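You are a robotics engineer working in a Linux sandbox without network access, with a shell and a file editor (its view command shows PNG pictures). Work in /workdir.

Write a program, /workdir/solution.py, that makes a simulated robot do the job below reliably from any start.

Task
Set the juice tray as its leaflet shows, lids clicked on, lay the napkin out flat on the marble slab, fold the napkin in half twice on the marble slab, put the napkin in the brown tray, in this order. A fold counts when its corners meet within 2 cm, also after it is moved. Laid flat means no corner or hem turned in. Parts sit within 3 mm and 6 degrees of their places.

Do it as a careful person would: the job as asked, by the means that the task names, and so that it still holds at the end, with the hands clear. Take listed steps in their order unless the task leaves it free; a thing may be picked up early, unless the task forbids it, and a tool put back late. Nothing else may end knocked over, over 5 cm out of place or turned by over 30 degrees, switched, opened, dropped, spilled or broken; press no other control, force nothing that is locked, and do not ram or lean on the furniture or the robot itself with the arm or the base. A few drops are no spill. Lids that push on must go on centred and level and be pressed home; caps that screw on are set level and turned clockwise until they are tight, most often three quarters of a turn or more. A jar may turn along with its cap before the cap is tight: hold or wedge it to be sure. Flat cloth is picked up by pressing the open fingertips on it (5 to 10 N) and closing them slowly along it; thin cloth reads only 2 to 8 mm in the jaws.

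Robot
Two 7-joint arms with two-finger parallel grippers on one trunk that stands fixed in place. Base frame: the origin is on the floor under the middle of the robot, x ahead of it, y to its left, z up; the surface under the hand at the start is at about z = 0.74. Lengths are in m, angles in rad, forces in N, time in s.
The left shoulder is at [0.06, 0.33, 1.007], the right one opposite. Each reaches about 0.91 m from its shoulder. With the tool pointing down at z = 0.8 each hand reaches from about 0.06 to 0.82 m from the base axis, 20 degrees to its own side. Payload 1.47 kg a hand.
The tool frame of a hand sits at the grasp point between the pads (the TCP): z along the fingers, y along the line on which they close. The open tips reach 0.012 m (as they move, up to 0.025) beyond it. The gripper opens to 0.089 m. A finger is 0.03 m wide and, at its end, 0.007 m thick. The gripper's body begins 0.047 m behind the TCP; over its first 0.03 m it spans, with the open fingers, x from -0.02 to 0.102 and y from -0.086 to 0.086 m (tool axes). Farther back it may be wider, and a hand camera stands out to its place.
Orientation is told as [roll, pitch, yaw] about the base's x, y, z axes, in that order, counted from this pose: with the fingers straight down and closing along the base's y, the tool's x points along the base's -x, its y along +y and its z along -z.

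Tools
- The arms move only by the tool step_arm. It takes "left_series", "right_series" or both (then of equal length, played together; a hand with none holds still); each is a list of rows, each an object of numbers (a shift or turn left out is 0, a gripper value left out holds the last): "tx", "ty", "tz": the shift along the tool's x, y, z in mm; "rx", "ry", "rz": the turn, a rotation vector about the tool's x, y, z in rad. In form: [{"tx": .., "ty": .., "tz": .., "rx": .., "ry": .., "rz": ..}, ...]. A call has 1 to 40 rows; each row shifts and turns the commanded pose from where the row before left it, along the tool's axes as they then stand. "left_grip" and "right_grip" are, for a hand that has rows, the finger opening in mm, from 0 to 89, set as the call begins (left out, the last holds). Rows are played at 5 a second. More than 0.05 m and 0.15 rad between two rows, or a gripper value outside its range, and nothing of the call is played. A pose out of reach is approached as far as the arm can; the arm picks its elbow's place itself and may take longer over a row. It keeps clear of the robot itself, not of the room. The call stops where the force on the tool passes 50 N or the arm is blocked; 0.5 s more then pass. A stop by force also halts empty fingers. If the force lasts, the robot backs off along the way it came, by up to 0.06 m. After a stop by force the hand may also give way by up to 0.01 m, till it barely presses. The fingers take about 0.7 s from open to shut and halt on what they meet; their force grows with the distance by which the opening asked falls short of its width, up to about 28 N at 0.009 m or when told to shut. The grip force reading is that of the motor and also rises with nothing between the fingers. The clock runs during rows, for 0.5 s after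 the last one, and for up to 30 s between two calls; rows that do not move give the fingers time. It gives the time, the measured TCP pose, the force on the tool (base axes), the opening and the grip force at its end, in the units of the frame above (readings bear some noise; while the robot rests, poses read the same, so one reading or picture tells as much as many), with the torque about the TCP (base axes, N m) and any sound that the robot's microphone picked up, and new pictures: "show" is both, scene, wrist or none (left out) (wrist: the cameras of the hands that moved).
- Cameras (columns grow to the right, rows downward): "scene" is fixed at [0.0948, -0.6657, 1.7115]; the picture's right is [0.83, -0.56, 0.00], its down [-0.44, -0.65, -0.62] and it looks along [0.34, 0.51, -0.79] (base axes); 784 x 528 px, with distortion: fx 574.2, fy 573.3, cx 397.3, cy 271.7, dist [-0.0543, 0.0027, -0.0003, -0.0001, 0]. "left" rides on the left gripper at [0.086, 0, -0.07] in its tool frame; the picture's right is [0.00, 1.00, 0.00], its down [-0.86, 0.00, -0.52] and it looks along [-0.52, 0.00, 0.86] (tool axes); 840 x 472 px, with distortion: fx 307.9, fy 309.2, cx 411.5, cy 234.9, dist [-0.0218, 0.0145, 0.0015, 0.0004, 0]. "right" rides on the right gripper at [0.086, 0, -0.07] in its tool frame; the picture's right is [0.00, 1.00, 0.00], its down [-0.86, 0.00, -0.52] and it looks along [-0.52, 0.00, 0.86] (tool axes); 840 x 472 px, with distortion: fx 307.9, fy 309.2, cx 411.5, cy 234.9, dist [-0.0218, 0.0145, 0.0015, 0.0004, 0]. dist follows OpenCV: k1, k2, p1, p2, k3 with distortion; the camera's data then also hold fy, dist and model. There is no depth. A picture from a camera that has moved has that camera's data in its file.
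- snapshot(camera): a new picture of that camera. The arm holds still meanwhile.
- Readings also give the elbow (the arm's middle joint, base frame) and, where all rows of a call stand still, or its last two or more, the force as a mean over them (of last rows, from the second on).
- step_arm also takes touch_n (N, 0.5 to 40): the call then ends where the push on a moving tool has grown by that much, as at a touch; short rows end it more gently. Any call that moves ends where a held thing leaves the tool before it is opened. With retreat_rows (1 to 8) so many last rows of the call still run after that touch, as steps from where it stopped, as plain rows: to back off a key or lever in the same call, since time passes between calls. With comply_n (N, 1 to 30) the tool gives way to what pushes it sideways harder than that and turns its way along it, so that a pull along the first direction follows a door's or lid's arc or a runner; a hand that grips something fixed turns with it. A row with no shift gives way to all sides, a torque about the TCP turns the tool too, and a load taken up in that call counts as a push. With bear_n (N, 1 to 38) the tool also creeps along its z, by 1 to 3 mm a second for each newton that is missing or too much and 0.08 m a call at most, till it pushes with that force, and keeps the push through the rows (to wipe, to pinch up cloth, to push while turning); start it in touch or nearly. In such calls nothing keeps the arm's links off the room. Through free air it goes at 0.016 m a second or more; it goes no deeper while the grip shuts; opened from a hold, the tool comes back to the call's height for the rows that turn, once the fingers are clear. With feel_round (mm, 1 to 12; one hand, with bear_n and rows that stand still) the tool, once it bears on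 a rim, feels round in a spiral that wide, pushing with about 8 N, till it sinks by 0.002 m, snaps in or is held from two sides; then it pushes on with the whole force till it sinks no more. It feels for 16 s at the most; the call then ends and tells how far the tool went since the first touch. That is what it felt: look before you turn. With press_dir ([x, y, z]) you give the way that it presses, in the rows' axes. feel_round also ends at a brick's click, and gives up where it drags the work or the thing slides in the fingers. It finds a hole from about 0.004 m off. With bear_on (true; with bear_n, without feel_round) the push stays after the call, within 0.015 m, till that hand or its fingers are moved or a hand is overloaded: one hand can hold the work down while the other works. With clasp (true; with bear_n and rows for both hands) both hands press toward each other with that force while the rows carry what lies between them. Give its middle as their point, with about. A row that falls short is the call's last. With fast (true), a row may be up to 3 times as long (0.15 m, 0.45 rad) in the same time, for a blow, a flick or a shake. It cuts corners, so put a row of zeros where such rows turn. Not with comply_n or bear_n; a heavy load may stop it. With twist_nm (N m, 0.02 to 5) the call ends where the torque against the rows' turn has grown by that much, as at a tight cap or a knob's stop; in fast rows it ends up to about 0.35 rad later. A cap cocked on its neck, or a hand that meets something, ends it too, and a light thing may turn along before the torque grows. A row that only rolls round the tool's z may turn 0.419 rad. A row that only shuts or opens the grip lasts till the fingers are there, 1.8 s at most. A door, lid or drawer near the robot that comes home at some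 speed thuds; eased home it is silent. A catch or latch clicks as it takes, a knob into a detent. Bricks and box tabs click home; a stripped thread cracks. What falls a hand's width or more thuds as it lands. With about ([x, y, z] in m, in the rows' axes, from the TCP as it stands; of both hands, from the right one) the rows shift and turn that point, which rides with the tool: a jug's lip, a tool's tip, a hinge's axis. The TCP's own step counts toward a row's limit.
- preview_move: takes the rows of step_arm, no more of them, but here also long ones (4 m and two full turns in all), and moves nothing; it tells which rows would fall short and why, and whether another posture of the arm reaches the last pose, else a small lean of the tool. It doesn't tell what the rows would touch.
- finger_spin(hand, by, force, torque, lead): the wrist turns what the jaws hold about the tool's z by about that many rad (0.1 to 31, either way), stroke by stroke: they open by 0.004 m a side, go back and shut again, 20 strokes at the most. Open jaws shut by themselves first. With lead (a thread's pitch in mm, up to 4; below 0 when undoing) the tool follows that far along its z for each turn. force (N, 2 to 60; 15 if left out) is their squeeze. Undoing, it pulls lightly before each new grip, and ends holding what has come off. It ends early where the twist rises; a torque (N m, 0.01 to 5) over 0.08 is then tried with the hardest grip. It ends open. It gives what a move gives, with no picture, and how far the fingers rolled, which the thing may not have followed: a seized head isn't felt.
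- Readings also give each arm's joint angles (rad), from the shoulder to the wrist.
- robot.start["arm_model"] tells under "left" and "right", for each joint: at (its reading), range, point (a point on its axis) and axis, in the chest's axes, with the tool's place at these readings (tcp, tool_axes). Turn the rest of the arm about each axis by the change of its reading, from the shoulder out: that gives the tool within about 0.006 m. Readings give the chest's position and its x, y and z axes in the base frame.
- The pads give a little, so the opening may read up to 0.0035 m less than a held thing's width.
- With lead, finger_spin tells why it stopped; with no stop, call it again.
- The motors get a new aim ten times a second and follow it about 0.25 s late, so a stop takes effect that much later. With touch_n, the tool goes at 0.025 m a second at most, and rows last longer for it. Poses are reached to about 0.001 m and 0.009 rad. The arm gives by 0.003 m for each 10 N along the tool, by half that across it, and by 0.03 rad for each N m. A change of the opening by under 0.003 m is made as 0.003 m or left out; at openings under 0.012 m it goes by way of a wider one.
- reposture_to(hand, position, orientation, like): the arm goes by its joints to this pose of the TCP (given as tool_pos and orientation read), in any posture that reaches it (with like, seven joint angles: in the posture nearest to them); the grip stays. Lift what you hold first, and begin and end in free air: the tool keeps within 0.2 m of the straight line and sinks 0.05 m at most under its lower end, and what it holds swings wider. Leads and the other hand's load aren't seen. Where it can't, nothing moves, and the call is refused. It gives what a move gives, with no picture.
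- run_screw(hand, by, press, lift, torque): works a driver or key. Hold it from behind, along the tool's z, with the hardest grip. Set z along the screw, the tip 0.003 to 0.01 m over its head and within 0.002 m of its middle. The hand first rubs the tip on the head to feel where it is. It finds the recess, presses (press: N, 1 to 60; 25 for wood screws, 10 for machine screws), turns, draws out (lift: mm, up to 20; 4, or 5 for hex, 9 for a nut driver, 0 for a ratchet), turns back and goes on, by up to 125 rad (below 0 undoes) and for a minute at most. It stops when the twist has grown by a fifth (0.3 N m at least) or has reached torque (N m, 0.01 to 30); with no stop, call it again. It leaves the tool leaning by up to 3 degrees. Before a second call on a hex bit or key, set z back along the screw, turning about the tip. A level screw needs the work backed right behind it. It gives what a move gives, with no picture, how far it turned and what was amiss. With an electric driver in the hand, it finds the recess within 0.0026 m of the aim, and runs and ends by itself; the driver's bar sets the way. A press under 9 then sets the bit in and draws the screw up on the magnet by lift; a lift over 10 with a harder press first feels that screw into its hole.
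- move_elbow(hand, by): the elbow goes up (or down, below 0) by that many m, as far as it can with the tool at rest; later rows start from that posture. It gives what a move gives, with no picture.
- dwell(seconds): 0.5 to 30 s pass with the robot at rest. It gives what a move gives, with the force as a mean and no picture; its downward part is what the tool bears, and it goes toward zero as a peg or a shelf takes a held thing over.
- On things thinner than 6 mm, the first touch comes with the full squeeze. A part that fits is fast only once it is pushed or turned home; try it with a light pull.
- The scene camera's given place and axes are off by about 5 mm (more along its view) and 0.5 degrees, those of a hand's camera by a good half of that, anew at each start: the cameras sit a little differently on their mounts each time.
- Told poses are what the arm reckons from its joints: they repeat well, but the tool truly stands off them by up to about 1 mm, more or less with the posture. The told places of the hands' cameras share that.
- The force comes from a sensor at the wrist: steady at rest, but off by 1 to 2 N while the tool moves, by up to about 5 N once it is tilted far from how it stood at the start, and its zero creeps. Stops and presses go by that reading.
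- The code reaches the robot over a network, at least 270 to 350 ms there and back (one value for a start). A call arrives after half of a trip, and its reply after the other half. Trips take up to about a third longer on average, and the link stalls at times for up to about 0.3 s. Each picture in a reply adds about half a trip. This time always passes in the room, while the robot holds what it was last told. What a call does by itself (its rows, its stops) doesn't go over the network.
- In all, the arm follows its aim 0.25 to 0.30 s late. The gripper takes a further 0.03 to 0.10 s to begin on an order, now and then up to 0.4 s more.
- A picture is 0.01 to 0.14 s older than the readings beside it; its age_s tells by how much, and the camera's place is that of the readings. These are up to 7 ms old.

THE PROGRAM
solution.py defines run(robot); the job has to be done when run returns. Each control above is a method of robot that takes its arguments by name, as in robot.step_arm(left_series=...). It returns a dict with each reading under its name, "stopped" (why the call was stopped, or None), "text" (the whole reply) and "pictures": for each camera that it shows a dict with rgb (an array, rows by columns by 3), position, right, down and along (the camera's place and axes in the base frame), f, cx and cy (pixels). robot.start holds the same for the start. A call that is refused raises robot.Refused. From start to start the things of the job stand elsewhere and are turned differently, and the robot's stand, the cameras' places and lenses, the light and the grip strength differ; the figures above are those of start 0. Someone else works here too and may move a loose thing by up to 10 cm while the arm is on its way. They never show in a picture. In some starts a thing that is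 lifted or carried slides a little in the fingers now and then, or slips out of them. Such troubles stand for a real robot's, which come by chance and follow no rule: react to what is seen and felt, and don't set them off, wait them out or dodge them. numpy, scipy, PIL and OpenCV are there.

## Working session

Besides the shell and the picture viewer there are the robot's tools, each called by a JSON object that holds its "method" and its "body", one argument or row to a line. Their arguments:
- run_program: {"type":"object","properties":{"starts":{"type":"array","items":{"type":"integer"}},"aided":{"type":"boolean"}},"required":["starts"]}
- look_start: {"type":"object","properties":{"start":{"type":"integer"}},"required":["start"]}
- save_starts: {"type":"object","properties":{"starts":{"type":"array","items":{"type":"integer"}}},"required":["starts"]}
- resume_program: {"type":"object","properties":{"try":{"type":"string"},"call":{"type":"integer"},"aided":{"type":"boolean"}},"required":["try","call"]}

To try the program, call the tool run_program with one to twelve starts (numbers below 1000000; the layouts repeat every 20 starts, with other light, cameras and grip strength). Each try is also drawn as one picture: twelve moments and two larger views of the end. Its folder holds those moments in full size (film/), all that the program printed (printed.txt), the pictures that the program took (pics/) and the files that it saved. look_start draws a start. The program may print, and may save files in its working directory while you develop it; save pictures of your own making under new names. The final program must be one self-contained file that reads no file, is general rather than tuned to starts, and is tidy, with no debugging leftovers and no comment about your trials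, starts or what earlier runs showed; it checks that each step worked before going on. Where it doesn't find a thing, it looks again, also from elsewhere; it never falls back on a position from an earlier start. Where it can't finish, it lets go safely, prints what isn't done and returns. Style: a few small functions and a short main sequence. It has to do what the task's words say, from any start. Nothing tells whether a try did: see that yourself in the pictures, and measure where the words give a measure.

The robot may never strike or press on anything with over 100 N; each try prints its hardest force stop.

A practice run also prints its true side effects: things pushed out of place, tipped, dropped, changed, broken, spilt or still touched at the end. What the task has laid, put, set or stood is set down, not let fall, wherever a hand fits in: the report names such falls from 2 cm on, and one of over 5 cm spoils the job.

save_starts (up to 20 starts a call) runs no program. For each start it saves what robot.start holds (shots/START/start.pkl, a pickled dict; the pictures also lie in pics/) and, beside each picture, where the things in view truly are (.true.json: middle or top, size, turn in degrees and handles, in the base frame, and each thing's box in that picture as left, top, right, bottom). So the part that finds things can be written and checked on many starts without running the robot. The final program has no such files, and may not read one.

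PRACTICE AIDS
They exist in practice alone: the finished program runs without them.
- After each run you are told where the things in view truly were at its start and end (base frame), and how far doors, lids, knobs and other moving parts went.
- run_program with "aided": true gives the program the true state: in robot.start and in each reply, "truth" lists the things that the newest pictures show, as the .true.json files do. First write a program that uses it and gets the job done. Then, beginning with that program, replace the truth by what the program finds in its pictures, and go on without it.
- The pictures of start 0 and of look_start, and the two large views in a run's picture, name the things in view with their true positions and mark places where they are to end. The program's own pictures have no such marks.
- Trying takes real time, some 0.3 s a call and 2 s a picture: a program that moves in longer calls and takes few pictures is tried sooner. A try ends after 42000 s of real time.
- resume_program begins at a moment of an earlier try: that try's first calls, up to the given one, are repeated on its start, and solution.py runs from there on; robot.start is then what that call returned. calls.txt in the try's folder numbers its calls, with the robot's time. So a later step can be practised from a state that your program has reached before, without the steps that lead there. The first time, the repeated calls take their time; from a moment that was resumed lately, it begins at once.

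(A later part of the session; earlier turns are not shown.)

```bash
cd /workdir && cat src/a_core.py src/z_main.py src/build.py
```

```text
"""Sets the juice tray, then lays the napkin flat, folds it twice and puts it in the tray."""
from dataclasses import dataclass
from functools import cached_property

import cv2
import numpy as np
from scipy import ndimage
from scipy.optimize import least_squares
from scipy.spatial.transform import Rotation

TABLE = 0.74
TIP = 0.025                       # nearly shut fingertips beyond the TCP
OPEN = 0.089
SHOULDER = {"left": np.array([0.06, 0.33]), "right": np.array([0.06, -0.33])}
FINGERS_DOWN = np.diag([-1.0, 1.0, -1.0])
UP = np.array([0.0, 0.0, 1.0])


class Trouble(Exception):
    """A step that could not be done."""


class Slipped(Exception):
    """The fingers have lost what they should hold."""


# ---------------------------------------------------------------- geometry

def vec(*values):
    return np.array(values, float)


def at(xy, z):
    return vec(xy[0], xy[1], z)


def unit(v):
    return v / (np.linalg.norm(v, axis=-1, keepdims=True) + 1e-12)


def apart(a, b):
    return np.linalg.norm((a - b)[..., :2], axis=-1)


def heading(v):
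    return np.arctan2(v[1], v[0])


def towards(angle):
    return vec(np.cos(angle), np.sin(angle))


def wrapped(angle):
    return heading(towards(angle))


def turned(rotvec):
    return Rotation.from_rotvec(rotvec).as_matrix()


def turn_between(first, second):
    return Rotation.from_matrix(first.T @ second).as_rotvec()


def frame(yaw, lean=(0, 0)):
    """Tool axes for a yaw, with the fingers leaning along the level vector lean (rad)."""
    return turned([lean[1], -lean[0], 0]) @ turned(yaw * UP) @ FINGERS_DOWN


def yaw_and_lean(axes):
    lean = unit(axes[:2, 2]) * np.arctan2(np.linalg.norm(axes[:2, 2]), -axes[2, 2])
    return heading(-(turned([-lean[1], lean[0], 0]) @ axes)[:, 0]), lean


def bearing(hand, position):
    return heading(position[:2] - SHOULDER[hand])


def wrist_turn(hand, position, yaw):
    """The yaw counted from the arm's own direction; the wrist cannot pass through 0."""
    return (yaw - bearing(hand, position)) % (2 * np.pi)


def tipped(tip, axes):
    """The pose that puts the fingertips at tip."""
    return tip - TIP * axes[:, 2], axes


def reaching(hand, tip, yaw, lean=(0, 0)):
    """The pose that puts the fingertips at tip, leaning out or in as far as the arm needs."""
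    out = unit(tip[:2] - SHOULDER[hand])
    for extra in sorted(np.arange(-0.5, 1.0, 0.025), key=abs):
        axes = frame(yaw, np.array(lean) + extra * out)
        wrist = tip - 0.289 * axes[:, 2] - at(SHOULDER[hand], 1.007)
        if np.linalg.norm(wrist) < 0.69 and np.linalg.norm(wrist[:2]) > 0.232:
            break
    return tipped(tip, axes)


def lattice(low, high, step, z):
    """Points of a level rectangle; rows run along x and columns along y."""
    x, y = np.meshgrid(np.arange(low[0], high[0], step), np.arange(low[1], high[1], step), indexing="ij")
    return np.stack([x, y, np.full_like(x, z)], -1)


def lookup(points, pixels):
    """The points of a lattice at pixels (column, row) of a picture drawn on it."""
    return points[0, 0] + np.asarray(pixels, float) @ (np.array([points[0, 1], points[1, 0]]) - points[0, 0])


# ---------------------------------------------------------------- the robot

class Rig:
    """Keeps the commanded pose and the camera correction of both hands."""

    def __init__(self, robot):
        self.robot, self.state, self.snaps = robot, robot.start, 0
        self.aim = {hand: self.pose(hand) for hand in SHOULDER}
        self.fix = {hand: np.zeros(6) for hand in SHOULDER}

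    def pose(self, hand):
        axes = Rotation.from_euler("xyz", self.state[hand + "_orientation"]).as_matrix() @ FINGERS_DOWN
        return np.array(self.state[hand + "_tool_pos"]), axes

    def width(self, hand):
        return self.state[hand + "_grip_width"]

    def force(self, hand):
        return np.array(self.state[hand + "_force"])

    def rows(self, paths, step):
        """Cuts the hands' ways into rows of equal number."""
        rows = {hand: [] for hand in paths}
        now = {hand: self.aim[hand] for hand in paths}
        for goals in zip(*paths.values()):
            legs = {hand: (position - now[hand][0], turn_between(now[hand][1], axes))
                    for hand, (position, axes) in zip(paths, goals)}
            count = 1 + int(max(max(np.linalg.norm(shift) / step, np.linalg.norm(turn) / 0.14)
                                for shift, turn in legs.values()))
            for hand, (shift, turn) in legs.items():
                for i in range(count):
                    values = np.r_[1000 * shift @ now[hand][1] @ turned(turn * i / count), turn] / count
                    rows[hand].append(dict(zip(("tx", "ty", "tz", "rx", "ry", "rz"), values.tolist())))
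            now = dict(zip(paths, goals))
        return rows

    def move(self, paths, grip=None, step=0.045, hold=0, **options):
        """Leads hands through lists of (position, axes); tells whether they got to the end."""
        rows = {hand: series + [{"tx": 0.0}] * hold for hand, series in self.rows(paths, step).items()}
        grips = {} if grip is None else {hand + "_grip": 1000 * float(min(grip, OPEN)) for hand in paths}
        for first in range(0, len(next(iter(rows.values()))), 40):
            series = {hand + "_series": rows[hand][first:first + 40] for hand in paths}
            self.state = self.robot.step_arm(**series, **grips, **options)
            self.snaps += "snap" in str(self.state.get("heard"))
            cut = self.state["stopped"] or any("out of reach" in key for key in self.state)
            if cut:
                break
        for hand, path in paths.items():
            self.track(hand, *path[-1], cut, "bear_n" in options)
        return not cut

    def track(self, hand, position, axes, cut, crept):
        """Draws the aim toward the readings: wholly after a stop, gently in free air, not under load."""
        shift, turn = self.pose(hand)[0] - position, turn_between(axes, self.pose(hand)[1])
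        free = np.linalg.norm(self.force(hand)) < 4
        follow = 1 if cut or crept or free and np.linalg.norm(shift) > 0.003 else 0.3 * free
        swing = 1 if cut or free and np.linalg.norm(turn) > 0.02 else 0.3 * free
        self.aim[hand] = position + follow * shift, axes @ turned(swing * turn)

    def shift(self, hands, by=(0, 0, 0), **options):
        return self.move({hand: [(self.aim[hand][0] + by, self.aim[hand][1])] for hand in hands}, **options)

    def rise(self, hand, z, **options):
        return self.shift([hand], max(z - self.aim[hand][0][2], 0) * UP, **options)

    def go(self, hand, pose, **options):
        """Goes straight to a pose, turning the wrist the way round that its joint allows."""
        ends = []
        for position, axes in (self.aim[hand], pose):
            yaw, lean = yaw_and_lean(axes)
            ends.append(np.r_[position, wrist_turn(hand, position, yaw), lean])
        way = [(p[:3], frame(bearing(hand, p) + p[3], p[4:])) for p in np.linspace(*ends, 5)[1:]]
        return self.move({hand: way}, **options)

    def reposture(self, hand, position, turn):
        """Goes by the joints to an upright pose, with the elbow up and the wrist not flipped."""
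        yaw = wrapped(bearing(hand, position) + turn)
        side, out = np.sign(SHOULDER[hand][1]), 3.5 * (apart(position[:2], SHOULDER[hand]) - 0.47)
        like = vec(-side * bearing(hand, position), out, 0, 1.9 - out, 0, 1.25, side * (turn - np.pi))
        try:
            self.state = self.robot.reposture_to(hand=hand, position=position.tolist(),
                                                 orientation=[0, 0, float(yaw)], like=like.tolist())
            self.aim[hand] = self.pose(hand) if self.state["stopped"] else (position, frame(yaw))
        except self.robot.Refused:
            self.go(hand, (position, frame(yaw)))

    def park(self, hand):
        self.rise(hand, 0.98)
        self.reposture(hand, at(SHOULDER[hand] * (1, 1.6) + (0.27, 0), 1.02), np.pi)

    def look(self, hand, pose=None):
        if pose is not None:
            self.go(hand, pose)
        return View(self.robot.snapshot(camera=hand)["pictures"][hand], self.fix[hand])
def run(robot):
    robot = spy_on(robot)  #D
    rig = Rig(robot)
    try:
        scene = Scene(rig, find_slab(rig))
        log('SLAB', mm(scene.slab), truth('marble slab'))  #D
        set_tray(scene)
        do_napkin(rig, scene.slab, scene.tray()[0])
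        print("The tray is set and the folded napkin lies in it.")
    except (Trouble, robot.Refused) as trouble:
        log(traceback.format_exc()[-400:])  #D
        print(f"Not finished: {trouble}; the steps after that are not done either.")
        for hand in HANDS:
            set_down(rig, hand)
    for hand in HANDS:
        rig.park(hand)
    log('END', f"t={rig.state['time']:.0f}")  #D
# build.py dev [extra main file] | final
import sys,glob,re
mode=sys.argv[1]; fs=sorted(glob.glob('/workdir/src/[a-z]_*.py'))
src='\n\n\n'.join(open(f).read().strip('\n') for f in fs)+'\n'
if mode=='final':
    src='\n'.join(l for l in src.split('\n') if not l.rstrip().endswith('#D')).replace('#F ','')
else:
    src=src.replace('\nTABLE = 0.74','\n'+open('/workdir/src/hooks.py').read()+'\nTABLE = 0.74',1)
    if len(sys.argv)>2: src+='\n\n'+open(sys.argv[2]).read()
open('/workdir/dev/sol.py','w').write(src)
if mode!='lib': open('/workdir/solution.py','w').write(src)
compile(src,'solution.py','exec'); print('built',mode,len(src.split('\n')),'lines')
```

```bash
cd /workdir && cat src/c_tray.py
```

```text
# ---------------------------------------------------------------- finding the tray's parts

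@dataclass(eq=False)
class Kind:
    """A round thing: its edges, where its colour is read, its size and how it is held."""
    edges: np.ndarray
    skin: np.ndarray
    radius: float
    height: float
    foot: float = TABLE           # the level on which it stands at first
    grip: float = 0.0             # fingertips above its base
    opening: float = 0.0
    sink: float = 0.0             # from clear above its place down into it


TRAY_FLOOR = 0.746
RING_SPACING = 0.0655
SHAKER = Kind(np.r_[circle(10, 54, 16), arc(14.5, 41, 8), arc(15, 49, 8), arc(14.5, 0, 8), flanks((14.5, 5), (14.5, 38), 4)],
              np.r_[arc(14.5, 15, 4), arc(14.5, 30, 4)], 0.015, 0.054, grip=0.032, opening=0.055, sink=0.036)
CUP = Kind(np.r_[circle(27, 85, 20), circle(23.5, 85, 20), arc(22.5, 0, 8), flanks((23, 10), (26.5, 75), 5)],
           np.r_[arc(25, 40, 8), circle(25.3, 85, 8), circle(22, 70, 8)], 0.027, 0.085, grip=0.055, opening=0.08, sink=0.036)
LID = Kind(np.r_[circle(29, 14, 24), arc(29, 6, 8), circle(11, 28, 14), arc(11, 14, 6), circle(4.75, 26, 10)],
           np.r_[circle(20, 14, 12), arc(11, 21, 4)], 0.029, 0.028, grip=0.0155, opening=0.045, sink=0.022)
STRAW = Kind(np.r_[circle(3, 145, 14), circle(4, 145, 6), flanks((4, 50), (4, 135), 6)],
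             arc(4, 90, 4), 0.004, 0.145, foot=0.748, grip=0.117, opening=0.032, sink=0.125)
BEAKER = Kind(np.r_[circle(27, 55, 16), circle(24, 55, 16), flanks((24, 5), (27, 50), 3)], arc(25, 30, 6), 0.027, 0.055)
PUSHER = Kind(np.r_[circle(10.5, 82, 12), circle(20, 50, 14), flanks((13, 55), (13, 78), 3)], circle(7, 82, 6), 0.02, 0.082)
WIDE_RING = Kind(np.r_[circle(29, 13, 20), circle(24.5, 11, 20)], circle(27, 13, 8), 0.029, 0.014, foot=TRAY_FLOOR)
SMALL_RING = Kind(np.r_[circle(20, 12, 16), circle(16, 8, 16)], circle(18, 13, 8), 0.02, 0.014, foot=TRAY_FLOOR)

ORANGE, GREEN, WHITE = vec(0.58, -1.1), vec(-0.45, -0.85), vec(0.17, -0.27)    # log of red and of blue over green
LOOSE = {"shaker": (SHAKER, WHITE), "orange cup": (CUP, ORANGE), "green cup": (CUP, GREEN),
         "orange lid": (LID, ORANGE), "green lid": (LID, GREEN), "first straw": (STRAW, None),
         "second straw": (STRAW, None), "beaker": (BEAKER, None), "pusher": (PUSHER, None)}
THINGS = {**LOOSE, "near ring": (WIDE_RING, None), "middle ring": (SMALL_RING, None), "far ring": (WIDE_RING, None)}

# The leaflet: each part, what it goes into or onto, and the level of its base there.
LEAFLET = (("shaker", "middle ring", TRAY_FLOOR), ("orange cup", "near ring", TRAY_FLOOR),
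           ("green cup", "far ring", TRAY_FLOOR), ("orange lid", "orange cup", 0.825),
           ("green lid", "green cup", 0.825), ("first straw", "orange lid", 0.75), ("second straw", "green lid", 0.75))


def off_colour(views, name, base, **pose):
    """How far the colour of what is seen at base lies from that of the named thing."""
    kind, tint = THINGS[name]
    samples = [view.colours(view.posed(kind.skin, base[None], **pose)[:, :, 0]) for view in views]
    samples = np.concatenate([colours[seen] for colours, seen in samples])
    if tint is None or not len(samples):
        return 0.0
    red, green, blue = np.log(np.median(samples, 0))
    return np.hypot(red - green - tint[0], 0.5 * (blue - green - tint[1]))


class Scene:
    """Where the tray's parts and their neighbours stand, as the right hand's camera has seen them."""

    def __init__(self, rig, slab):
        self.rig, self.slab, self.places, self.set, self.surveys = rig, slab, {}, [], 0

    def overview(self):
        """Views along the table, from other sides each time."""
        swing = (0, 0.6, -0.6)[self.surveys % 3]
        self.surveys += 1
        self.rig.rise("right", 1.0)
        self.rig.reposture("right", at(self.slab + (0, -0.2), 1.05), 4.4)
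        tag('survey')  #D
        return [self.rig.look("right", reaching("right", at(self.slab + (0, y), 1.03), yaw + swing))
                for y, yaw in ((-0.18, 4.71), (-0.45, 4.71), (-0.64, 1.57), (-0.38, 1.57))]

    def choose(self, name, views, peaks):
        """Takes the best of the peaks that has the thing's colour and is not another thing."""
        others = [self.places[other] for other in LOOSE if other != name and other in self.places]
        free = [(score - 0.25 * off_colour(views, name, base), base) for score, base in peaks
                if all(apart(base, other) > 0.02 for other in others)]
        score, base = max(free, key=lambda peak: peak[0], default=(0, None))
        log('   choose', name, round(score, 2), mm(base), err(name, base), np.round(sorted([f[0] for f in free])[-3:-1], 2))  #D
        if score > 0.22:
            self.places[name] = at(base, self.floor(base, LOOSE[name][0]))

    def floor(self, place, kind):
        if "middle ring" not in self.places or kind is STRAW:
            return kind.foot
        middle, along = self.tray()
        inside = abs((place[:2] - middle) @ along) < 0.1 and -0.21 < (place[:2] - middle) @ (-along[1], along[0]) < 0.1
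        return TRAY_FLOOR if inside else TABLE

    def tray(self):
        """The middle of the tray's napkin compartment, and the direction of its row of rings."""
        along = unit((self.places["far ring"] - self.places["near ring"])[:2])
        return self.places["middle ring"][:2] + 0.1575 * vec(-along[1], along[0]), along

    def survey(self):
        """Finds the rings and all that has not been set yet."""
        views, area = self.overview(), (self.slab + (-0.2, -0.78), self.slab + (0.3, -0.08))
        rings = scan(views, WIDE_RING.edges, lattice(*area, 0.002, TRAY_FLOOR))
        pairs = [(first + second, near, far) for first, near in rings for second, far in rings
                 if abs(apart(near, far) - 2 * RING_SPACING) < 0.008 and far[0] - near[0] > 0.1]
        score, near, far = max(pairs, key=lambda pair: pair[0], default=(0, None, None))
        log('   rings', round(score, 2), near, far)  #D
        if score > 0.8:
            self.places.update({"near ring": near, "middle ring": (near + far) / 2, "far ring": far})
        wanted = [name for name in LOOSE if name not in self.set]
        self.places = {name: place for name, place in self.places.items() if name not in wanted}
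        peaks = {kind: scan(views, kind.edges, lattice(*area, 0.002, kind.foot)) for kind in {LOOSE[n][0] for n in wanted}}
        for name in wanted:
            self.choose(name, views, peaks[LOOSE[name][0]])

    def search(self, name):
        """Looks from three sides for a thing that is no longer where it was."""
        centre, kind = self.places.pop(name)[:2], LOOSE[name][0]
        self.rig.rise("right", 1.0)
        tag('search' + name)  #D
        yaws = bearing("right", centre) + vec(1.1, np.pi, 5.2)
        views = [self.rig.look("right", reaching("right", at(centre - 0.02 * towards(yaw), 0.98), yaw)) for yaw in yaws]
        self.choose(name, views, scan(views, kind.edges, lattice(centre - 0.14, centre + 0.14, 0.002, kind.foot)))

    def sight(self, name, view, base, reach):
        """The place of a thing that the view shows upright within reach of base, or None."""
        found, score = refine([view], THINGS[name][0].edges, base, reach)
        log('   sight', name, round(score, 2), round(off_colour([view], name, found), 2), mm(found - base, 1), err(name, found))  #D
        return found if score - 0.15 * off_colour([view], name, found) > 0.33 else None

    def measure(self, name, base, yaw):
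        """Looks at a thing from straight above; gives its place, or None if it is not there."""
        self.rig.rise("right", 0.94)
        tag('over' + name)  #D
        tip = base[:2] + 0.055 * towards(yaw)
        tip += max(0.235 - apart(tip, SHOULDER["right"]), 0) * unit(tip - SHOULDER["right"])
        return self.sight(name, self.rig.look("right", reaching("right", at(tip, 0.92), yaw)), base, 0.012)

    def locate(self, name, choose_yaw):
        """A thing's exact place and the yaw from which it was seen; searches anew where it is missing."""
        for attempt in range(5):
            if name in self.places:
                yaw = choose_yaw(self.places[name])
                found = self.measure(name, self.places[name], yaw)
                if found is not None:
                    self.places[name] = found
                    return found, yaw
            if attempt == 0 and name in self.places and name in LOOSE:
                self.search(name)
            else:
                self.survey()
        raise Trouble(f"the {name} was not found standing")

    def obstacles(self, but):
        return [(self.places[name], kind.radius, self.places[name][2] + kind.height)
                for name, (kind, _) in LOOSE.items() if name != but and name in self.places]

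    def room(self, name, tip, yaw):
        """The hand's distance from other things and from the leaflet, as boxes stacked over its fingertips."""
        half = LOOSE[name][0].opening / 2
        forward, across, gaps = -towards(yaw), towards(yaw + np.pi / 2), [0.035]
        for back, front, wide, rise in ((-0.017, 0.017, half + 0.012, 0), (-0.02, 0.02, half + 0.042, 0.03),
                                        (-0.02, 0.102, 0.086, 0.07), (-0.042, 0.11, 0.086, 0.1)):
            for base, radius, top in self.obstacles(name):
                x, y = (base - tip)[:2] @ forward, (base - tip)[:2] @ across
                if top + 0.006 > tip[2] + rise:
                    gaps.append(np.hypot(max(back - x, x - front, 0), max(abs(y) - wide, 0)) - radius)
            farthest = tip[0] + max(back * forward[0], front * forward[0]) + wide * abs(across[0])
            gaps.append(self.slab[0] + 0.245 + 0.7 * (tip[2] + rise - TABLE) - farthest)
        return min(gaps)

    def best_yaw(self, name, base):
        """The yaw that leaves the most room to hold the named part at base."""
        tip, (position, axes) = base + LOOSE[name][0].grip * UP, self.rig.aim["right"]
        now, out = wrist_turn("right", position, yaw_and_lean(axes)[0]), bearing("right", base)
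        turns = [np.pi] if apart(base[:2], SHOULDER["right"]) < 0.232 else np.arange(0.6, 5.75, 0.13)
        return out + max(turns, key=lambda turn: self.room(name, tip, out + turn) - 0.001 * abs(turn - now))


# ---------------------------------------------------------------- setting the tray

NUDGES = [at(size * towards(2 * np.pi * i / count), 0)
          for size, count in ((0, 1), (0.0025, 5), (0.005, 9)) for i in range(count)]


def keep_hold(rig, hand, least):
    if rig.width(hand) < least:
        raise Slipped


def pick(scene, name):
    """Grips a standing part; gives the place of its base and the tool's yaw."""
    rig, kind = scene.rig, LOOSE[name][0]
    for _ in range(4):
        base, yaw = scene.locate(name, lambda place: scene.best_yaw(name, place))
        position, axes = reaching("right", base + kind.grip * UP, yaw)
        position += 0.015 * abs(axes[2, 0]) * UP
        over = position + (kind.height - kind.grip + 0.012) * UP
        rig.go("right", (at(over, max(over[2], 0.94)), axes), grip=kind.opening)
        rig.move({"right": [(over, axes)]})
        tag('near' + name)  #D
        if scene.sight(name, rig.look("right"), base, 0.005) is None:
            continue
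        rig.move({"right": [(position, axes)]}, touch_n=6)
        if rig.pose("right")[0][2] < position[2] + 0.007:
            rig.shift(["right"], grip=0, hold=2)
            log('   gripped', name, mm(rig.width("right"), 1), mm(rig.pose("right")[0] - position, 1), 'room', mm(scene.room(name, base + kind.grip * UP, yaw)))  #D
            return base, yaw
        rig.rise("right", 1.0)
        rig.reposture("right", rig.aim["right"][0], np.pi)
    raise Trouble(f"the {name} could not be gripped")


def carry(scene, name, base, goal, turn):
    """Carries a part, as low as is safe, till it hangs over its goal; gives the pose that seats it."""
    rig, kind = scene.rig, LOOSE[name][0]
    start, axes = rig.pose("right")
    spin, hang = turned(turn * UP), start[2] - base[2]
    seat = goal + spin @ (start - base), spin @ axes
    level = max(goal[2] + kind.sink, 0.81 if kind is STRAW else 0.782) + hang
    for place, radius, top in scene.obstacles(name):
        gap = apart(np.linspace(base, goal, 30), place).min() - radius
        level = max(level, top + (0.02 + hang if gap < kind.radius + 0.012 else 0.005 if gap < 0.075 else
                                  -0.035 if gap < 0.14 else -1))
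    for pose in ((at(start, level), axes), (at(seat[0], level), seat[1]), (seat[0] + kind.sink * UP, seat[1])):
        keep_hold(rig, "right", 0.004)
        rig.go("right", pose, step=0.025)
    keep_hold(rig, "right", 0.004)
    return seat


def lower(rig, kind, position, axes):
    """Lowers a part till it rests, giving way where it lands on a slope; gives its height over position."""
    clear = position + kind.sink * UP
    rig.move({"right": [(at(rig.aim["right"][0], clear[2]), axes), (clear, axes)]}, step=0.025)
    for give_way in (True, False):
        rig.shift(["right"], (position[2] - 0.005 - rig.aim["right"][0][2]) * UP, touch_n=4, step=0.005)
        keep_hold(rig, "right", 0.004)
        height = rig.pose("right")[0][2] - position[2]
        log('   down', mm(rig.pose("right")[0] - position, 1), rig.force("right"))  #D
        if height < 0.004 or kind is LID or not give_way:
            return height
        rig.shift(["right"], hold=10, bear_n=8, comply_n=1.5)


def click_on(rig, height, snaps):
    """Feels a lid off the cup's rim, then presses ever harder till it is heard to snap; tells whether it did."""
    if height > 0.0035:
        rig.shift(["right"], hold=2, bear_n=8, feel_round=5)
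    for force in (12, 24, 38):
        if rig.snaps == snaps:
            rig.shift(["right"], hold=8, bear_n=force, comply_n=2)
    rig.shift(["right"], hold=6, bear_n=2)
    return rig.snaps > snaps


def fit_in(rig, kind, position, axes):
    """Seats a part, tapping round its place till it clicks or sinks; tells whether it is home."""
    heights, snaps = [], rig.snaps
    for nudge in NUDGES:
        heights.append(lower(rig, kind, position + nudge, axes))
        if kind is LID:
            if click_on(rig, heights[-1], snaps):
                return True
        elif heights[-1] < 0.004 or heights[-1] < max(heights) - 0.006:
            return True
        elif np.ptp(heights) > 0.006:
            if lower(rig, kind, position + NUDGES[np.argmin(heights)], axes) < min(heights) + 0.003:
                return True
    return False


def set_part(scene, name, onto, level):
    """Puts one part in its place and checks that it sits there; one that will not go in is put back."""
    rig, kind, covered = scene.rig, LOOSE[name][0], False
    for _ in range(5):
        if not covered:
            target, yaw = scene.locate(onto, lambda place: scene.best_yaw(name, at(place, level)))
        goal, home = at(target, level), False
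        base, first_yaw = pick(scene, name)
        try:
            home = fit_in(rig, kind, *carry(scene, name, base, goal + offset(name), yaw - first_yaw))  #D
            #F home = fit_in(rig, kind, *carry(scene, name, base, goal, yaw - first_yaw))
            if not home:
                hanging = goal + (rig.pose("right")[0][2] - goal[2] - kind.grip - TIP) * UP
                lower(rig, kind, *carry(scene, name, hanging, base, first_yaw - yaw))
        except Slipped:
            log('   SLIPPED', name, mm(rig.pose("right")[0]))  #D
            print(f"The {name} slipped out of the fingers.")
        let_go = rig.pose("right")[0]
        rig.shift(["right"], grip=max(rig.width("right"), 2 * kind.radius * (kind is not LID)) + 0.02, hold=1)
        found = scene.measure(name, goal, yaw)
        covered = found is not None
        scene.places[name] = found if covered else at(let_go, scene.floor(let_go, kind))
        log('   SET', name, home, None if found is None else mm((found - target)[:2], 1), truth(name, goal))  #D
        if home and covered and apart(found, goal) < 0.008:
            scene.set.append(name)
            return
    raise Trouble(f"the {name} does not sit in its place")


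def set_tray(scene):
    for name, onto, level in LEAFLET:
        set_part(scene, name, onto, level)
    scene.rig.park("right")
```

```bash
cd /workdir && cat src/b_see.py
```

```text
# ---------------------------------------------------------------- seeing

class View:
    """A hand camera's picture, with its told pose corrected by fix (shift, rotation vector)."""

    def __init__(self, picture, fix):
        told = np.array([picture["right"], picture["down"], picture["along"]]).T
        self.picture, self.rgb = picture, picture["rgb"]
        self.origin = np.array(picture["position"]) + told @ fix[:3]
        self.axes = told @ turned(fix[3:])
        self.lens = np.array([[picture["f"], 0, picture["cx"]], [0, picture["fy"], picture["cy"]], [0, 0, 1]])
        self.dist = np.array(picture["dist"], float)

    def pixels(self, points):
        x, y, depth = np.moveaxis((points - self.origin) @ self.axes, -1, 0).astype(np.float32)
        x, y = x / np.maximum(depth, 1e-3), y / np.maximum(depth, 1e-3)
        k1, k2, p1, p2, k3 = self.dist.tolist()
        (fx, _, cx), (_, fy, cy) = self.lens[:2].tolist()
        r2 = np.minimum(x * x + y * y, 4)
        gain = 1 + r2 * (k1 + r2 * (k2 + r2 * k3)) + 2 * p1 * y + 2 * p2 * x
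        return np.stack([(x * gain + p2 * r2) * fx + cx, (y * gain + p1 * r2) * fy + cy], -1)

    def shows(self, pixels, rows=1.0):
        height, width = self.rgb.shape[:2]
        return ((pixels > 2) & (pixels < (width - 3, rows * height - 3))).all(-1)

    def on_table(self, pixels):
        flat = cv2.undistortPoints(np.array(pixels, float).reshape(-1, 1, 2), self.lens, self.dist)[:, 0]
        rays = np.c_[flat, np.ones(len(flat))] @ self.axes.T
        return self.origin[:2] + rays[:, :2] * ((TABLE - self.origin[2]) / rays[:, 2:])

    def colours(self, points):
        """The colours at a table of points, and which of them lie in the picture above the fingers."""
        pixels = self.pixels(points)
        return cv2.remap(self.rgb, pixels, None, cv2.INTER_LINEAR) + 1.0, self.shows(pixels, 0.6)

    @cached_property
    def edges(self):
        """For each pixel, how clear an edge lies there, as a vector at twice the angle of its normal."""
        smooth = cv2.GaussianBlur(np.log(self.rgb.astype(np.float32) + 25), (0, 0), 0.8)
        gx, gy = (cv2.Sobel(smooth, -1, *order, scale=0.125) for order in ((1, 0), (0, 1)))
        energy = (gx * gx + gy * gy).sum(-1)
        doubled = np.dstack([(gx * gx - gy * gy).sum(-1), 2 * (gx * gy).sum(-1)])
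        return doubled / (0.6 * energy + 1.2 * cv2.GaussianBlur(energy, (0, 0), 3) + 4e-4)[..., None]

    def posed(self, shape, bases, axis=UP, front=None):
        """A shape's strokes at each of the bases; a round thing turns its front to the camera."""
        side = unit(np.cross(axis, self.origin - bases if front is None else front))
        frames = np.stack(np.broadcast_arrays(np.cross(side, axis), side, axis), -2)
        return (shape.reshape(-1, 3) @ frames + bases[:, None]).reshape(len(bases), -1, 2, 3)

    def match(self, shape, bases, **pose):
        """For each base, how well the picture's edges follow the shape, and how much of it is in view."""
        ends = self.pixels(self.posed(shape, bases, **pose))
        middle, run = (ends[:, :, 0] + ends[:, :, 1]) / 2, ends[:, :, 1] - ends[:, :, 0]
        edge, x, y = cv2.remap(self.edges, middle, None, cv2.INTER_LINEAR), run[..., 0], run[..., 1]
        along = (edge[..., 0] * (y * y - x * x) - edge[..., 1] * 2 * x * y) / (x * x + y * y + 1e-6)
        return along.mean(1), self.shows(middle).mean(1)


def line(start, end, count):
    """Short strokes, as pairs of points, spread from start to end."""
    knots = np.linspace(start, end, count + 1)
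    return np.stack([0.6 * knots[:-1] + 0.4 * knots[1:], 0.4 * knots[:-1] + 0.6 * knots[1:]], 1)


def wound(strokes):
    """Strokes in m from strokes given as radius (mm), height (mm) and angle from the front."""
    radius, height, angle = np.moveaxis(strokes, -1, 0)
    return np.stack([radius * np.cos(angle), radius * np.sin(angle), height], -1) / 1000


def circle(radius, height, count, span=np.pi):
    return wound(line((radius, height, -span), (radius, height, span), count))


def arc(radius, height, count):
    return circle(radius, height, count, 1.25)


def flanks(low, high, count):
    return np.concatenate([wound(line((*low, angle), (*high, angle), count)) for angle in (-1.45, 1.45)])


def scan(views, shape, points, **pose):
    """The points of a lattice where a shape fits the views best, each with its score, the best first."""
    total = seen = 0
    for view in views:
        fit, shown = np.array([view.match(shape, row, **pose) for row in points]).swapaxes(0, 1)
        total, seen = total + ndimage.maximum_filter(fit, 3), seen + shown
    total = ndimage.gaussian_filter(total / np.maximum(seen, min(len(views), 2)), 0.6)
    peaks = total == ndimage.maximum_filter(total, 15)
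    return sorted(zip(total[peaks], points[peaks]), key=lambda peak: -peak[0])[:8]


def refine(views, shape, base, reach, **pose):
    """The best fit of a shape within reach of base, and its score."""
    for half, step in ((reach, 0.0007), (0.001, 0.0002)):
        points = lattice(base - half, base + half, step, base[2]).reshape(-1, 3)
        fit, seen = np.sum([view.match(shape, points, **pose) for view in views], 0)
        scores = fit / np.maximum(seen, 1)
        base = points[scores.argmax()]
    return base, scores.max()


def veins(view, points):
    """The marble's pattern seen from straight above, and where it is seen."""
    top, seen = view.colours(points)
    steep = apart(points, view.origin) < 1.15 * (view.origin[2] - TABLE)
    pale = (top.min(-1) > 0.72 * top.max(-1)) & (top.mean(-1) > 50) & seen & steep
    grey = np.log(top.mean(-1))
    pattern = cv2.GaussianBlur(grey, (0, 0), 1.3) - cv2.GaussianBlur(grey, (0, 0), 6)
    return np.clip(128 + 900 * pattern, 0, 255).astype(np.uint8), ndimage.binary_erosion(pale, iterations=14)


def same_spots(views, points):
    """Spots of the marble that two views share: the views' numbers and the pixels in each."""
    maps = [veins(view, points) for view in views]
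    for i, j in zip(*np.triu_indices(len(views), 1)):
        (first, seen), (second, also) = maps[i], maps[j]
        spots = cv2.goodFeaturesToTrack(first, 120, 0.03, 9, mask=(seen & also).astype(np.uint8), blockSize=11)
        if spots is not None:
            found = cv2.calcOpticalFlowPyrLK(first, second, spots, None, winSize=(31, 31), maxLevel=2)[0]
            back = cv2.calcOpticalFlowPyrLK(second, first, found, None, winSize=(31, 31), maxLevel=2)[0]
            good = np.linalg.norm(back - spots, axis=-1) < 0.5
            if good.any():
                yield i, j, views[i].pixels(lookup(points, spots[good])), views[j].pixels(lookup(points, found[good]))


def fit_mount(pictures, centre):
    """The correction of a camera's mount that makes its pictures of the marble agree."""
    def misfit(fix, pairs):
        views = [View(picture, fix) for picture in pictures]
        gaps = [(views[i].on_table(a) - views[j].on_table(b)).ravel() for i, j, a, b in pairs]
        return 1000 * np.concatenate(gaps + [fix * np.repeat([0.08, 0.05], 3)] * 100)

    fix, points = np.zeros(6), lattice(centre - 0.22, centre + 0.22, 0.001, TABLE)
    for _ in range(3):
        pairs = list(same_spots([View(picture, fix) for picture in pictures], points))
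        fix = least_squares(misfit, fix, args=(pairs,), loss="soft_l1", f_scale=0.4, x_scale=0.003).x
    log('   mount', mm(fix, 1), 'n', sum(len(p[2]) for p in pairs), 'res', round(np.median(np.abs(misfit(fix, pairs))), 2))  #D
    return fix


def calibrate(rig, hand, centre):
    """Corrects a hand's camera by turning it over the marble; gives the corrected views."""
    rig.reposture(hand, at(centre, 1.0), 2.1)
    rig.shift([hand], grip=OPEN)
    tag('marble')  #D
    pictures = [rig.look(hand, (at(centre, z), frame(bearing(hand, centre) + turn))).picture
                for z, turn in ((1.0, 2.1), (1.0, 4.2), (0.92, 5.2), (0.92, 3.1), (0.92, 1.0))]
    rig.fix[hand] = fit_mount(pictures, centre)
    rig.park(hand)
    return [View(picture, rig.fix[hand]) for picture in pictures]


def mosaic(views, points):
    """The median colour that the views show at the points of a lattice; grey where none shows them."""
    colours, seen = (np.array(each) for each in zip(*[view.colours(points) for view in views]))
    return np.ma.median(np.ma.array(colours, mask=np.repeat(~seen[..., None], 3, -1)), 0).filled(np.nan)


def find_slab(rig):
    """Corrects both hand cameras and gives the middle of the marble: a pale square amid yellow wood."""
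    for centre in (vec(0.42, 0.17), vec(0.38, 0.06), vec(0.34, 0.24)):
        views = calibrate(rig, "left", centre) + calibrate(rig, "right", centre)
        score, middle = pale_square(views, centre)
        log('   slab', round(score, 2), mm(middle))  #D
        if score > 0.3:
            return middle
    raise Trouble("the marble slab was not found")


def pale_square(views, centre):
    points = lattice(centre - 0.36, centre + 0.38, 0.002, TABLE)
    top = mosaic(views, points)
    pale = np.nan_to_num(np.clip((np.log(top[..., 2] / top[..., 0]) + 0.35) / 0.25, -1, 1))
    inside = np.maximum(*np.meshgrid(abs(np.arange(-90, 91)) - 82.5, abs(np.arange(-92, 93)) - 85, indexing="ij"))
    border = -np.sign(inside) * (abs(inside) < 7)
    fit = cv2.filter2D(pale, -1, border / abs(border).sum(), borderType=cv2.BORDER_CONSTANT)
    return fit.max(), points.reshape(-1, 3)[fit.argmax(), :2]
```

```bash
cd /workdir && cat src/hooks.py; cat dev/off.py; cat dev/x_f.py; ls runs | tail -30 | tr '\n' ' '; nproc
```

```text
# dev hooks, pasted before the sources in a dev build
import sys; sys.path.insert(0,'/workdir/dev')
import time, os, pickle, builtins, traceback
np.set_printoptions(precision=3,suppress=True,linewidth=200,legacy='1.25')
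_log=None
def log(*a):
    global _log
    if _log is None: _log=open('log.txt','a',buffering=1)
    builtins.print(*a,file=_log)
def mm(v,d=0):
    if v is None: return 'None'
    v=np.round(np.array(v,float)*1000,d)
    return str((v.astype(int) if d==0 else v).tolist()).replace(' ','')
def variant(t):
    k=0
    while True:
        try: os.mkdir(f'/tmp/var_{t}_{k}'); log('VARIANT',k); return k
        except FileExistsError: k+=1
SPY=None
class Spy:
    def __init__(s,robot):
        s.r=robot; s.start=robot.start; s.Refused=robot.Refused; s.n=0; s.t0=time.time(); s.truth={}; s.keep(robot.start); s.tag=''; s.np=0; s.all=open('calls.log','a',buffering=1)
    def keep(s,st):
        if st.get('truth'):
            for n in {t['name'] for t in st['truth']}: s.truth[n]=[t for t in st['truth'] if t['name']==n]
    def __getattr__(s,name):
        f=getattr(s.r,name)
        def call(**kw):
            try: st=f(**kw)
            except s.Refused as e: log('REFUSED',name,str(e)[:200]); raise
            s.n+=1; s.keep(st)
            if name=='snapshot':
                s.np+=1; p=st['pictures'][kw['camera']]; fn=f"p{s.np:03d}_{kw['camera'][0]}_{s.tag}"
                pickle.dump({**p,'rgb':cv2.imencode('.jpg',p['rgb'][...,::-1],[1,97])[1],'truth':st.get('truth')},open(fn+'.pkl','wb'))
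                builtins.print(f'[{s.n}] pic',fn,file=s.all)
            elif 'time' in st:
                hs=[h for h in ('left','right') if h+'_series' in kw or kw.get('hand')==h]
                o=f"[{s.n}] t={st['time']:.0f} "+(name+' ' if name!='step_arm' else '')+' '.join(f"{k}={v}" for k,v in kw.items() if not k.endswith('_series') and not k.endswith('_grip') and k not in('like','position','orientation','hand'))
                for h in hs:
                    j=st[h+'_joint angles']
                    o+=f" |{h[0]} {mm(st[h+'_tool_pos'])} F{np.round(st[h+'_force'],1).tolist()} w{st[h+'_grip_width']*1000:.1f} g{st[h+'_grasp_force']:.0f}"+(f" FLIP{np.round(j,1).tolist()}" if j[5]<0.1 or abs(j[4])>1.5 or abs(j[2])>2.5 else '')
                ex={k:v for k,v in st.items() if k not in ('text','truth','pictures','time','stopped') and not k.startswith(('left_','right_','chest','left joints','right joints','stopped in'))}
                o+=f" {(st['stopped'] or '')[:130]} {str(ex)[:160] if ex else ''} W{time.time()-s.t0:.0f}"
                builtins.print(o,file=s.all)
                ex.pop('stops so far',0)
                if (ex and ex!={'heard':'snap'}) or (st['stopped'] and 'touch_n' not in kw): log(o)
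            return st
        return call
def spy_on(robot):
    global SPY
    SPY=Spy(robot); return SPY
def tag(t):
    if SPY: SPY.tag=t.replace(' ','')
_N={'shaker':'white spice shaker','orange cup':'orange juice cup','green cup':'green juice cup','orange lid':'orange cup lid','green lid':'green cup lid','first straw':'steel straw','second straw':'steel straw','beaker':'black pulp beaker','pusher':'green pusher'}
def _t(name,near):
    ts=SPY.truth.get(_N.get(name,name),[]) if SPY else []
    if not ts: return None
    return ts[0] if near is None else min(ts,key=lambda t:np.linalg.norm(np.array(t['centre'][:2])-near[:2]))
def err(name,base):
    t=_t(name,base); return '' if t is None or base is None else 'err'+mm(base[:2]-t['centre'][:2])
def truth(name,near=None):
    t=_t(name,near); return '' if t is None else f"true{mm(t.get('centre',t.get('top')))} t{t.get('tilt','')}"
OFFSET={}
def offset(name): return OFFSET.pop(name,0)
def hold_state(rig,hs): return ' '.join(f"{h[0]}:w{rig.width(h)*1000:.1f},g{rig.state[h+'_grasp_force']:.0f}" for h in hs)
def nap():
    t=SPY.truth.get('napkin') if SPY else None
    if not t: return ''
    c=np.array(t[0]['own_corners']); d=lambda i,j:np.linalg.norm(c[i]-c[j])
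    g=sorted([d(0,1),d(1,2),d(2,3),d(3,0),d(0,2),d(1,3)])
    return f"open {t[0]['lies_open']} top {mm(t[0]['top_z']-0.74)} "+(f"gaps {mm(g[:2])}" if g[1]<0.06 and g[5]>0.15 else f"gap {mm(g[5])}" if g[5]<=0.15 else mm(c-[0,0,0.74]))
def show(s): log(f'  [{SPY.n}] SHEET p{SPY.np}',SPY.tag,'mid',mm(s.middle),'size',mm(s.size),'ang',round(s.angle,2),'area',round(s.share,3),"sides",mm(s.sides()),'|',nap())
V={'rounds':12,'depth':0.032,'open':0.038,'shake':1,'release':1}
# off.py RUN: corner offsets (mm, from their mean) per stage, in the napkin's own order
import sys,glob,pickle,numpy as np
R={k:[] for k in('fold_once','fold_again','put_in_tray')}
for d in sorted(glob.glob(f'/workdir/runs/{sys.argv[1]}_start*'),key=lambda d:int(d.split('start')[1])):
    def cs(g):
        f=sorted(glob.glob(d+f'/p*{g}*.pkl'))
        if not f: return None
        t=[t for t in pickle.load(open(f[-1],'rb'))['truth'] or [] if t['name']=='napkin']
        return np.array(t[0]['own_corners'])*1000 if t else None
    c=cs('lay_flat')
    if c is None: continue
    m=c[:,:2]-c[:,:2].mean(0); o=[int(np.argmax(m@w)) for w in((1,-1),(-1,-1),(-1,1),(1,1))]  # FR NR NL FL
    line=d.split('start')[1]
    a=cs('fold_once')
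    if a is not None:
        a=a[o]; v=np.r_[a[0,:2]-a[1,:2],a[3,:2]-a[2,:2]]; R['fold_once'].append(v); line+=' far-near R,L '+str(v.round().astype(int).tolist())
    for k in('fold_again','put_in_tray'):
        a=cs(k)
        if a is not None:
            a=a[o][:,:2]; v=(a-a.mean(0)).ravel(); R[k].append(v); line+=f' | x{v[::2].round().astype(int).tolist()} y{v[1::2].round().astype(int).tolist()}'
    print(line.replace(', ',','))
for k,v in R.items(): print(k,np.round(np.mean(v,0),1),np.round(np.std(v,0),1))
def corners():
    return np.array(SPY.truth['napkin'][0]['own_corners'])

def attempt(n, name, f):
    log('STEP', name)
    try: place = f()
    except Slipped:
        log('   SLIPPED', hold_state(n.rig, HANDS)); place = None
        for hand in HANDS: set_down(n.rig, hand)
    tag(name); n.find(n.slab if place is None else place)

def run(robot):
    robot = spy_on(robot); rig = Rig(robot)
    slab = find_slab(rig)
    tray = [t for t in SPY.truth['brown tray'] if 'top' in t]
    n = Napkin(rig, slab, np.array(tray[0]['top'][:2]) if tray else slab + (0.08, -0.31))
    for _ in range(8):
        if n.is_flat(): break
        attempt(n, 'lay_flat', n.lay_flat)
    if not n.is_flat(): return
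    k = variant('f47')
    attempt(n, 'fold_once', n.fold_once)
    if not n.is_strip(): return
    if k % 3 == 2:
        attempt(n, 'slide_strip', n.slide_strip)
        if not n.juts(SIDE): attempt(n, 'slide_strip', n.slide_strip)
        attempt(n, 'fold_again', n.fold_again)
    else:
        V.update(way=1 if k % 3 == 0 else -1, bias=0.01 * (k // 3 % 2)); log('NOTE', V['way'], V['bias'])
        attempt(n, 'fold_by_pinch', n.fold_by_pinch)
    if n.sheet.size.max() > 0.17: return
    attempt(n, 'slide_packet', n.slide_packet)
    if not n.juts(SIDE / 2): attempt(n, 'slide_packet', n.slide_packet)
    x = n.sheet.middle[0] + 0.1
    if x < 0.48:
        rig.go("left", sideways(x, n.edge + 0.06, 0.1, -0.6), grip=0)
        rig.move({"left": [sideways(x, n.edge + 0.02, -0.012, -1.57)]})
        rig.shift(["left"], (0, -0.035, 0), step=0.002, touch_n=3)
        log('NOTE touch', mm(rig.pose('left')[0][1] - TIP - n.edge, 1), 'edge', mm(n.edge - slab[1], 1), 'true', mm(rig.pose('left')[0][1] - TIP - SPY.truth['marble slab'][0]['top'][1], 1))
        rig.shift(["left"], (0, 0.05, 0)); rig.shift(["left"], (0, 0, 0.05))
    attempt(n, 'put_in_tray', n.put_in_tray)
    log('NOTE', n.is_in_tray(), mm(n.sheet.middle - n.tray))
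047_start9 048_start0 049_start0 050_start14 051_start14 052_start14 053_start40 053_start41 053_start42 053_start43 053_start44 053_start45 053_start46 053_start47 053_start48 053_start49 053_start50 053_start51 054_start52 054_start53 054_start54 054_start55 054_start56 054_start57 054_start58 054_start59 054_start60 054_start61 054_start62 054_start63 2
```

```bash
cd /workdir && python dev/off.py 053 2>&1 | cut -c1-220 | head -70
```

```text
40 far-near R,L [7,14,-2,15] | x[3,-3,2,-2] y[9,-4,5,-10] | x[-3,4,-3,2] y[-5,6,-11,9]
41 far-near R,L [6,3,8,1] | x[3,-1,-5,3] y[0,-4,2,2] | x[-2,2,3,-2] y[3,4,-5,-1]
42 far-near R,L [3,2,7,1] | x[0,-2,-1,3] y[3,0,-1,-2] | x[1,2,0,-3] y[0,2,-2,0]
43 far-near R,L [3,4,8,2] | x[2,0,-4,0] y[3,0,0,-2] | x[-2,0,3,0] y[1,2,-3,1]
44 far-near R,L [0,5,3,0] | x[3,-1,-1,-1] y[3,0,-2,-1] | x[-2,2,0,0] y[0,3,-3,-1]
45 far-near R,L [3,3,8,4] | x[4,0,-6,2] y[2,0,2,-4] | x[-2,1,4,-2] y[0,2,-6,2]
46 far-near R,L [6,6,7,4] | x[4,3,-7,0] y[6,2,-2,-6] | x[-3,-1,5,0] y[-2,1,-2,4]
47 far-near R,L [6,2,6,2] | x[4,-2,-2,0] y[2,0,1,-2]
48 far-near R,L [7,2,7,0] | x[2,-3,-2,2] y[3,2,-3,-2] | x[-2,3,0,-2] y[0,-1,-2,2]
49 far-near R,L [6,5,8,4] | x[0,-2,0,2] y[0,-4,4,-2] | x[1,2,0,-2] y[4,6,-10,0]
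50 far-near R,L [3,4,6,5] | x[2,0,-3,0] y[3,-1,3,-4] | x[-2,-1,3,0] y[0,3,-6,4]
51 far-near R,L [7,6,11,11] | x[0,-4,-4,6] y[2,-2,4,-3] | x[0,4,2,-6] y[2,5,-9,3]
fold_once [4.8 4.7 6.4 4.1] [2.2 3.1 3.1 4.4]
fold_again [ 2.3  3.  -1.1 -1.  -2.7  1.   1.4 -3. ] [1.3 2.4 1.8 1.9 2.4 2.6 2.1 2.7]
put_in_tray [-1.5  0.3  1.5  3.   1.5 -5.5 -1.5  2.2] [1.3 2.2 1.7 2.1 2.2 3.2 1.9 2.8]
```

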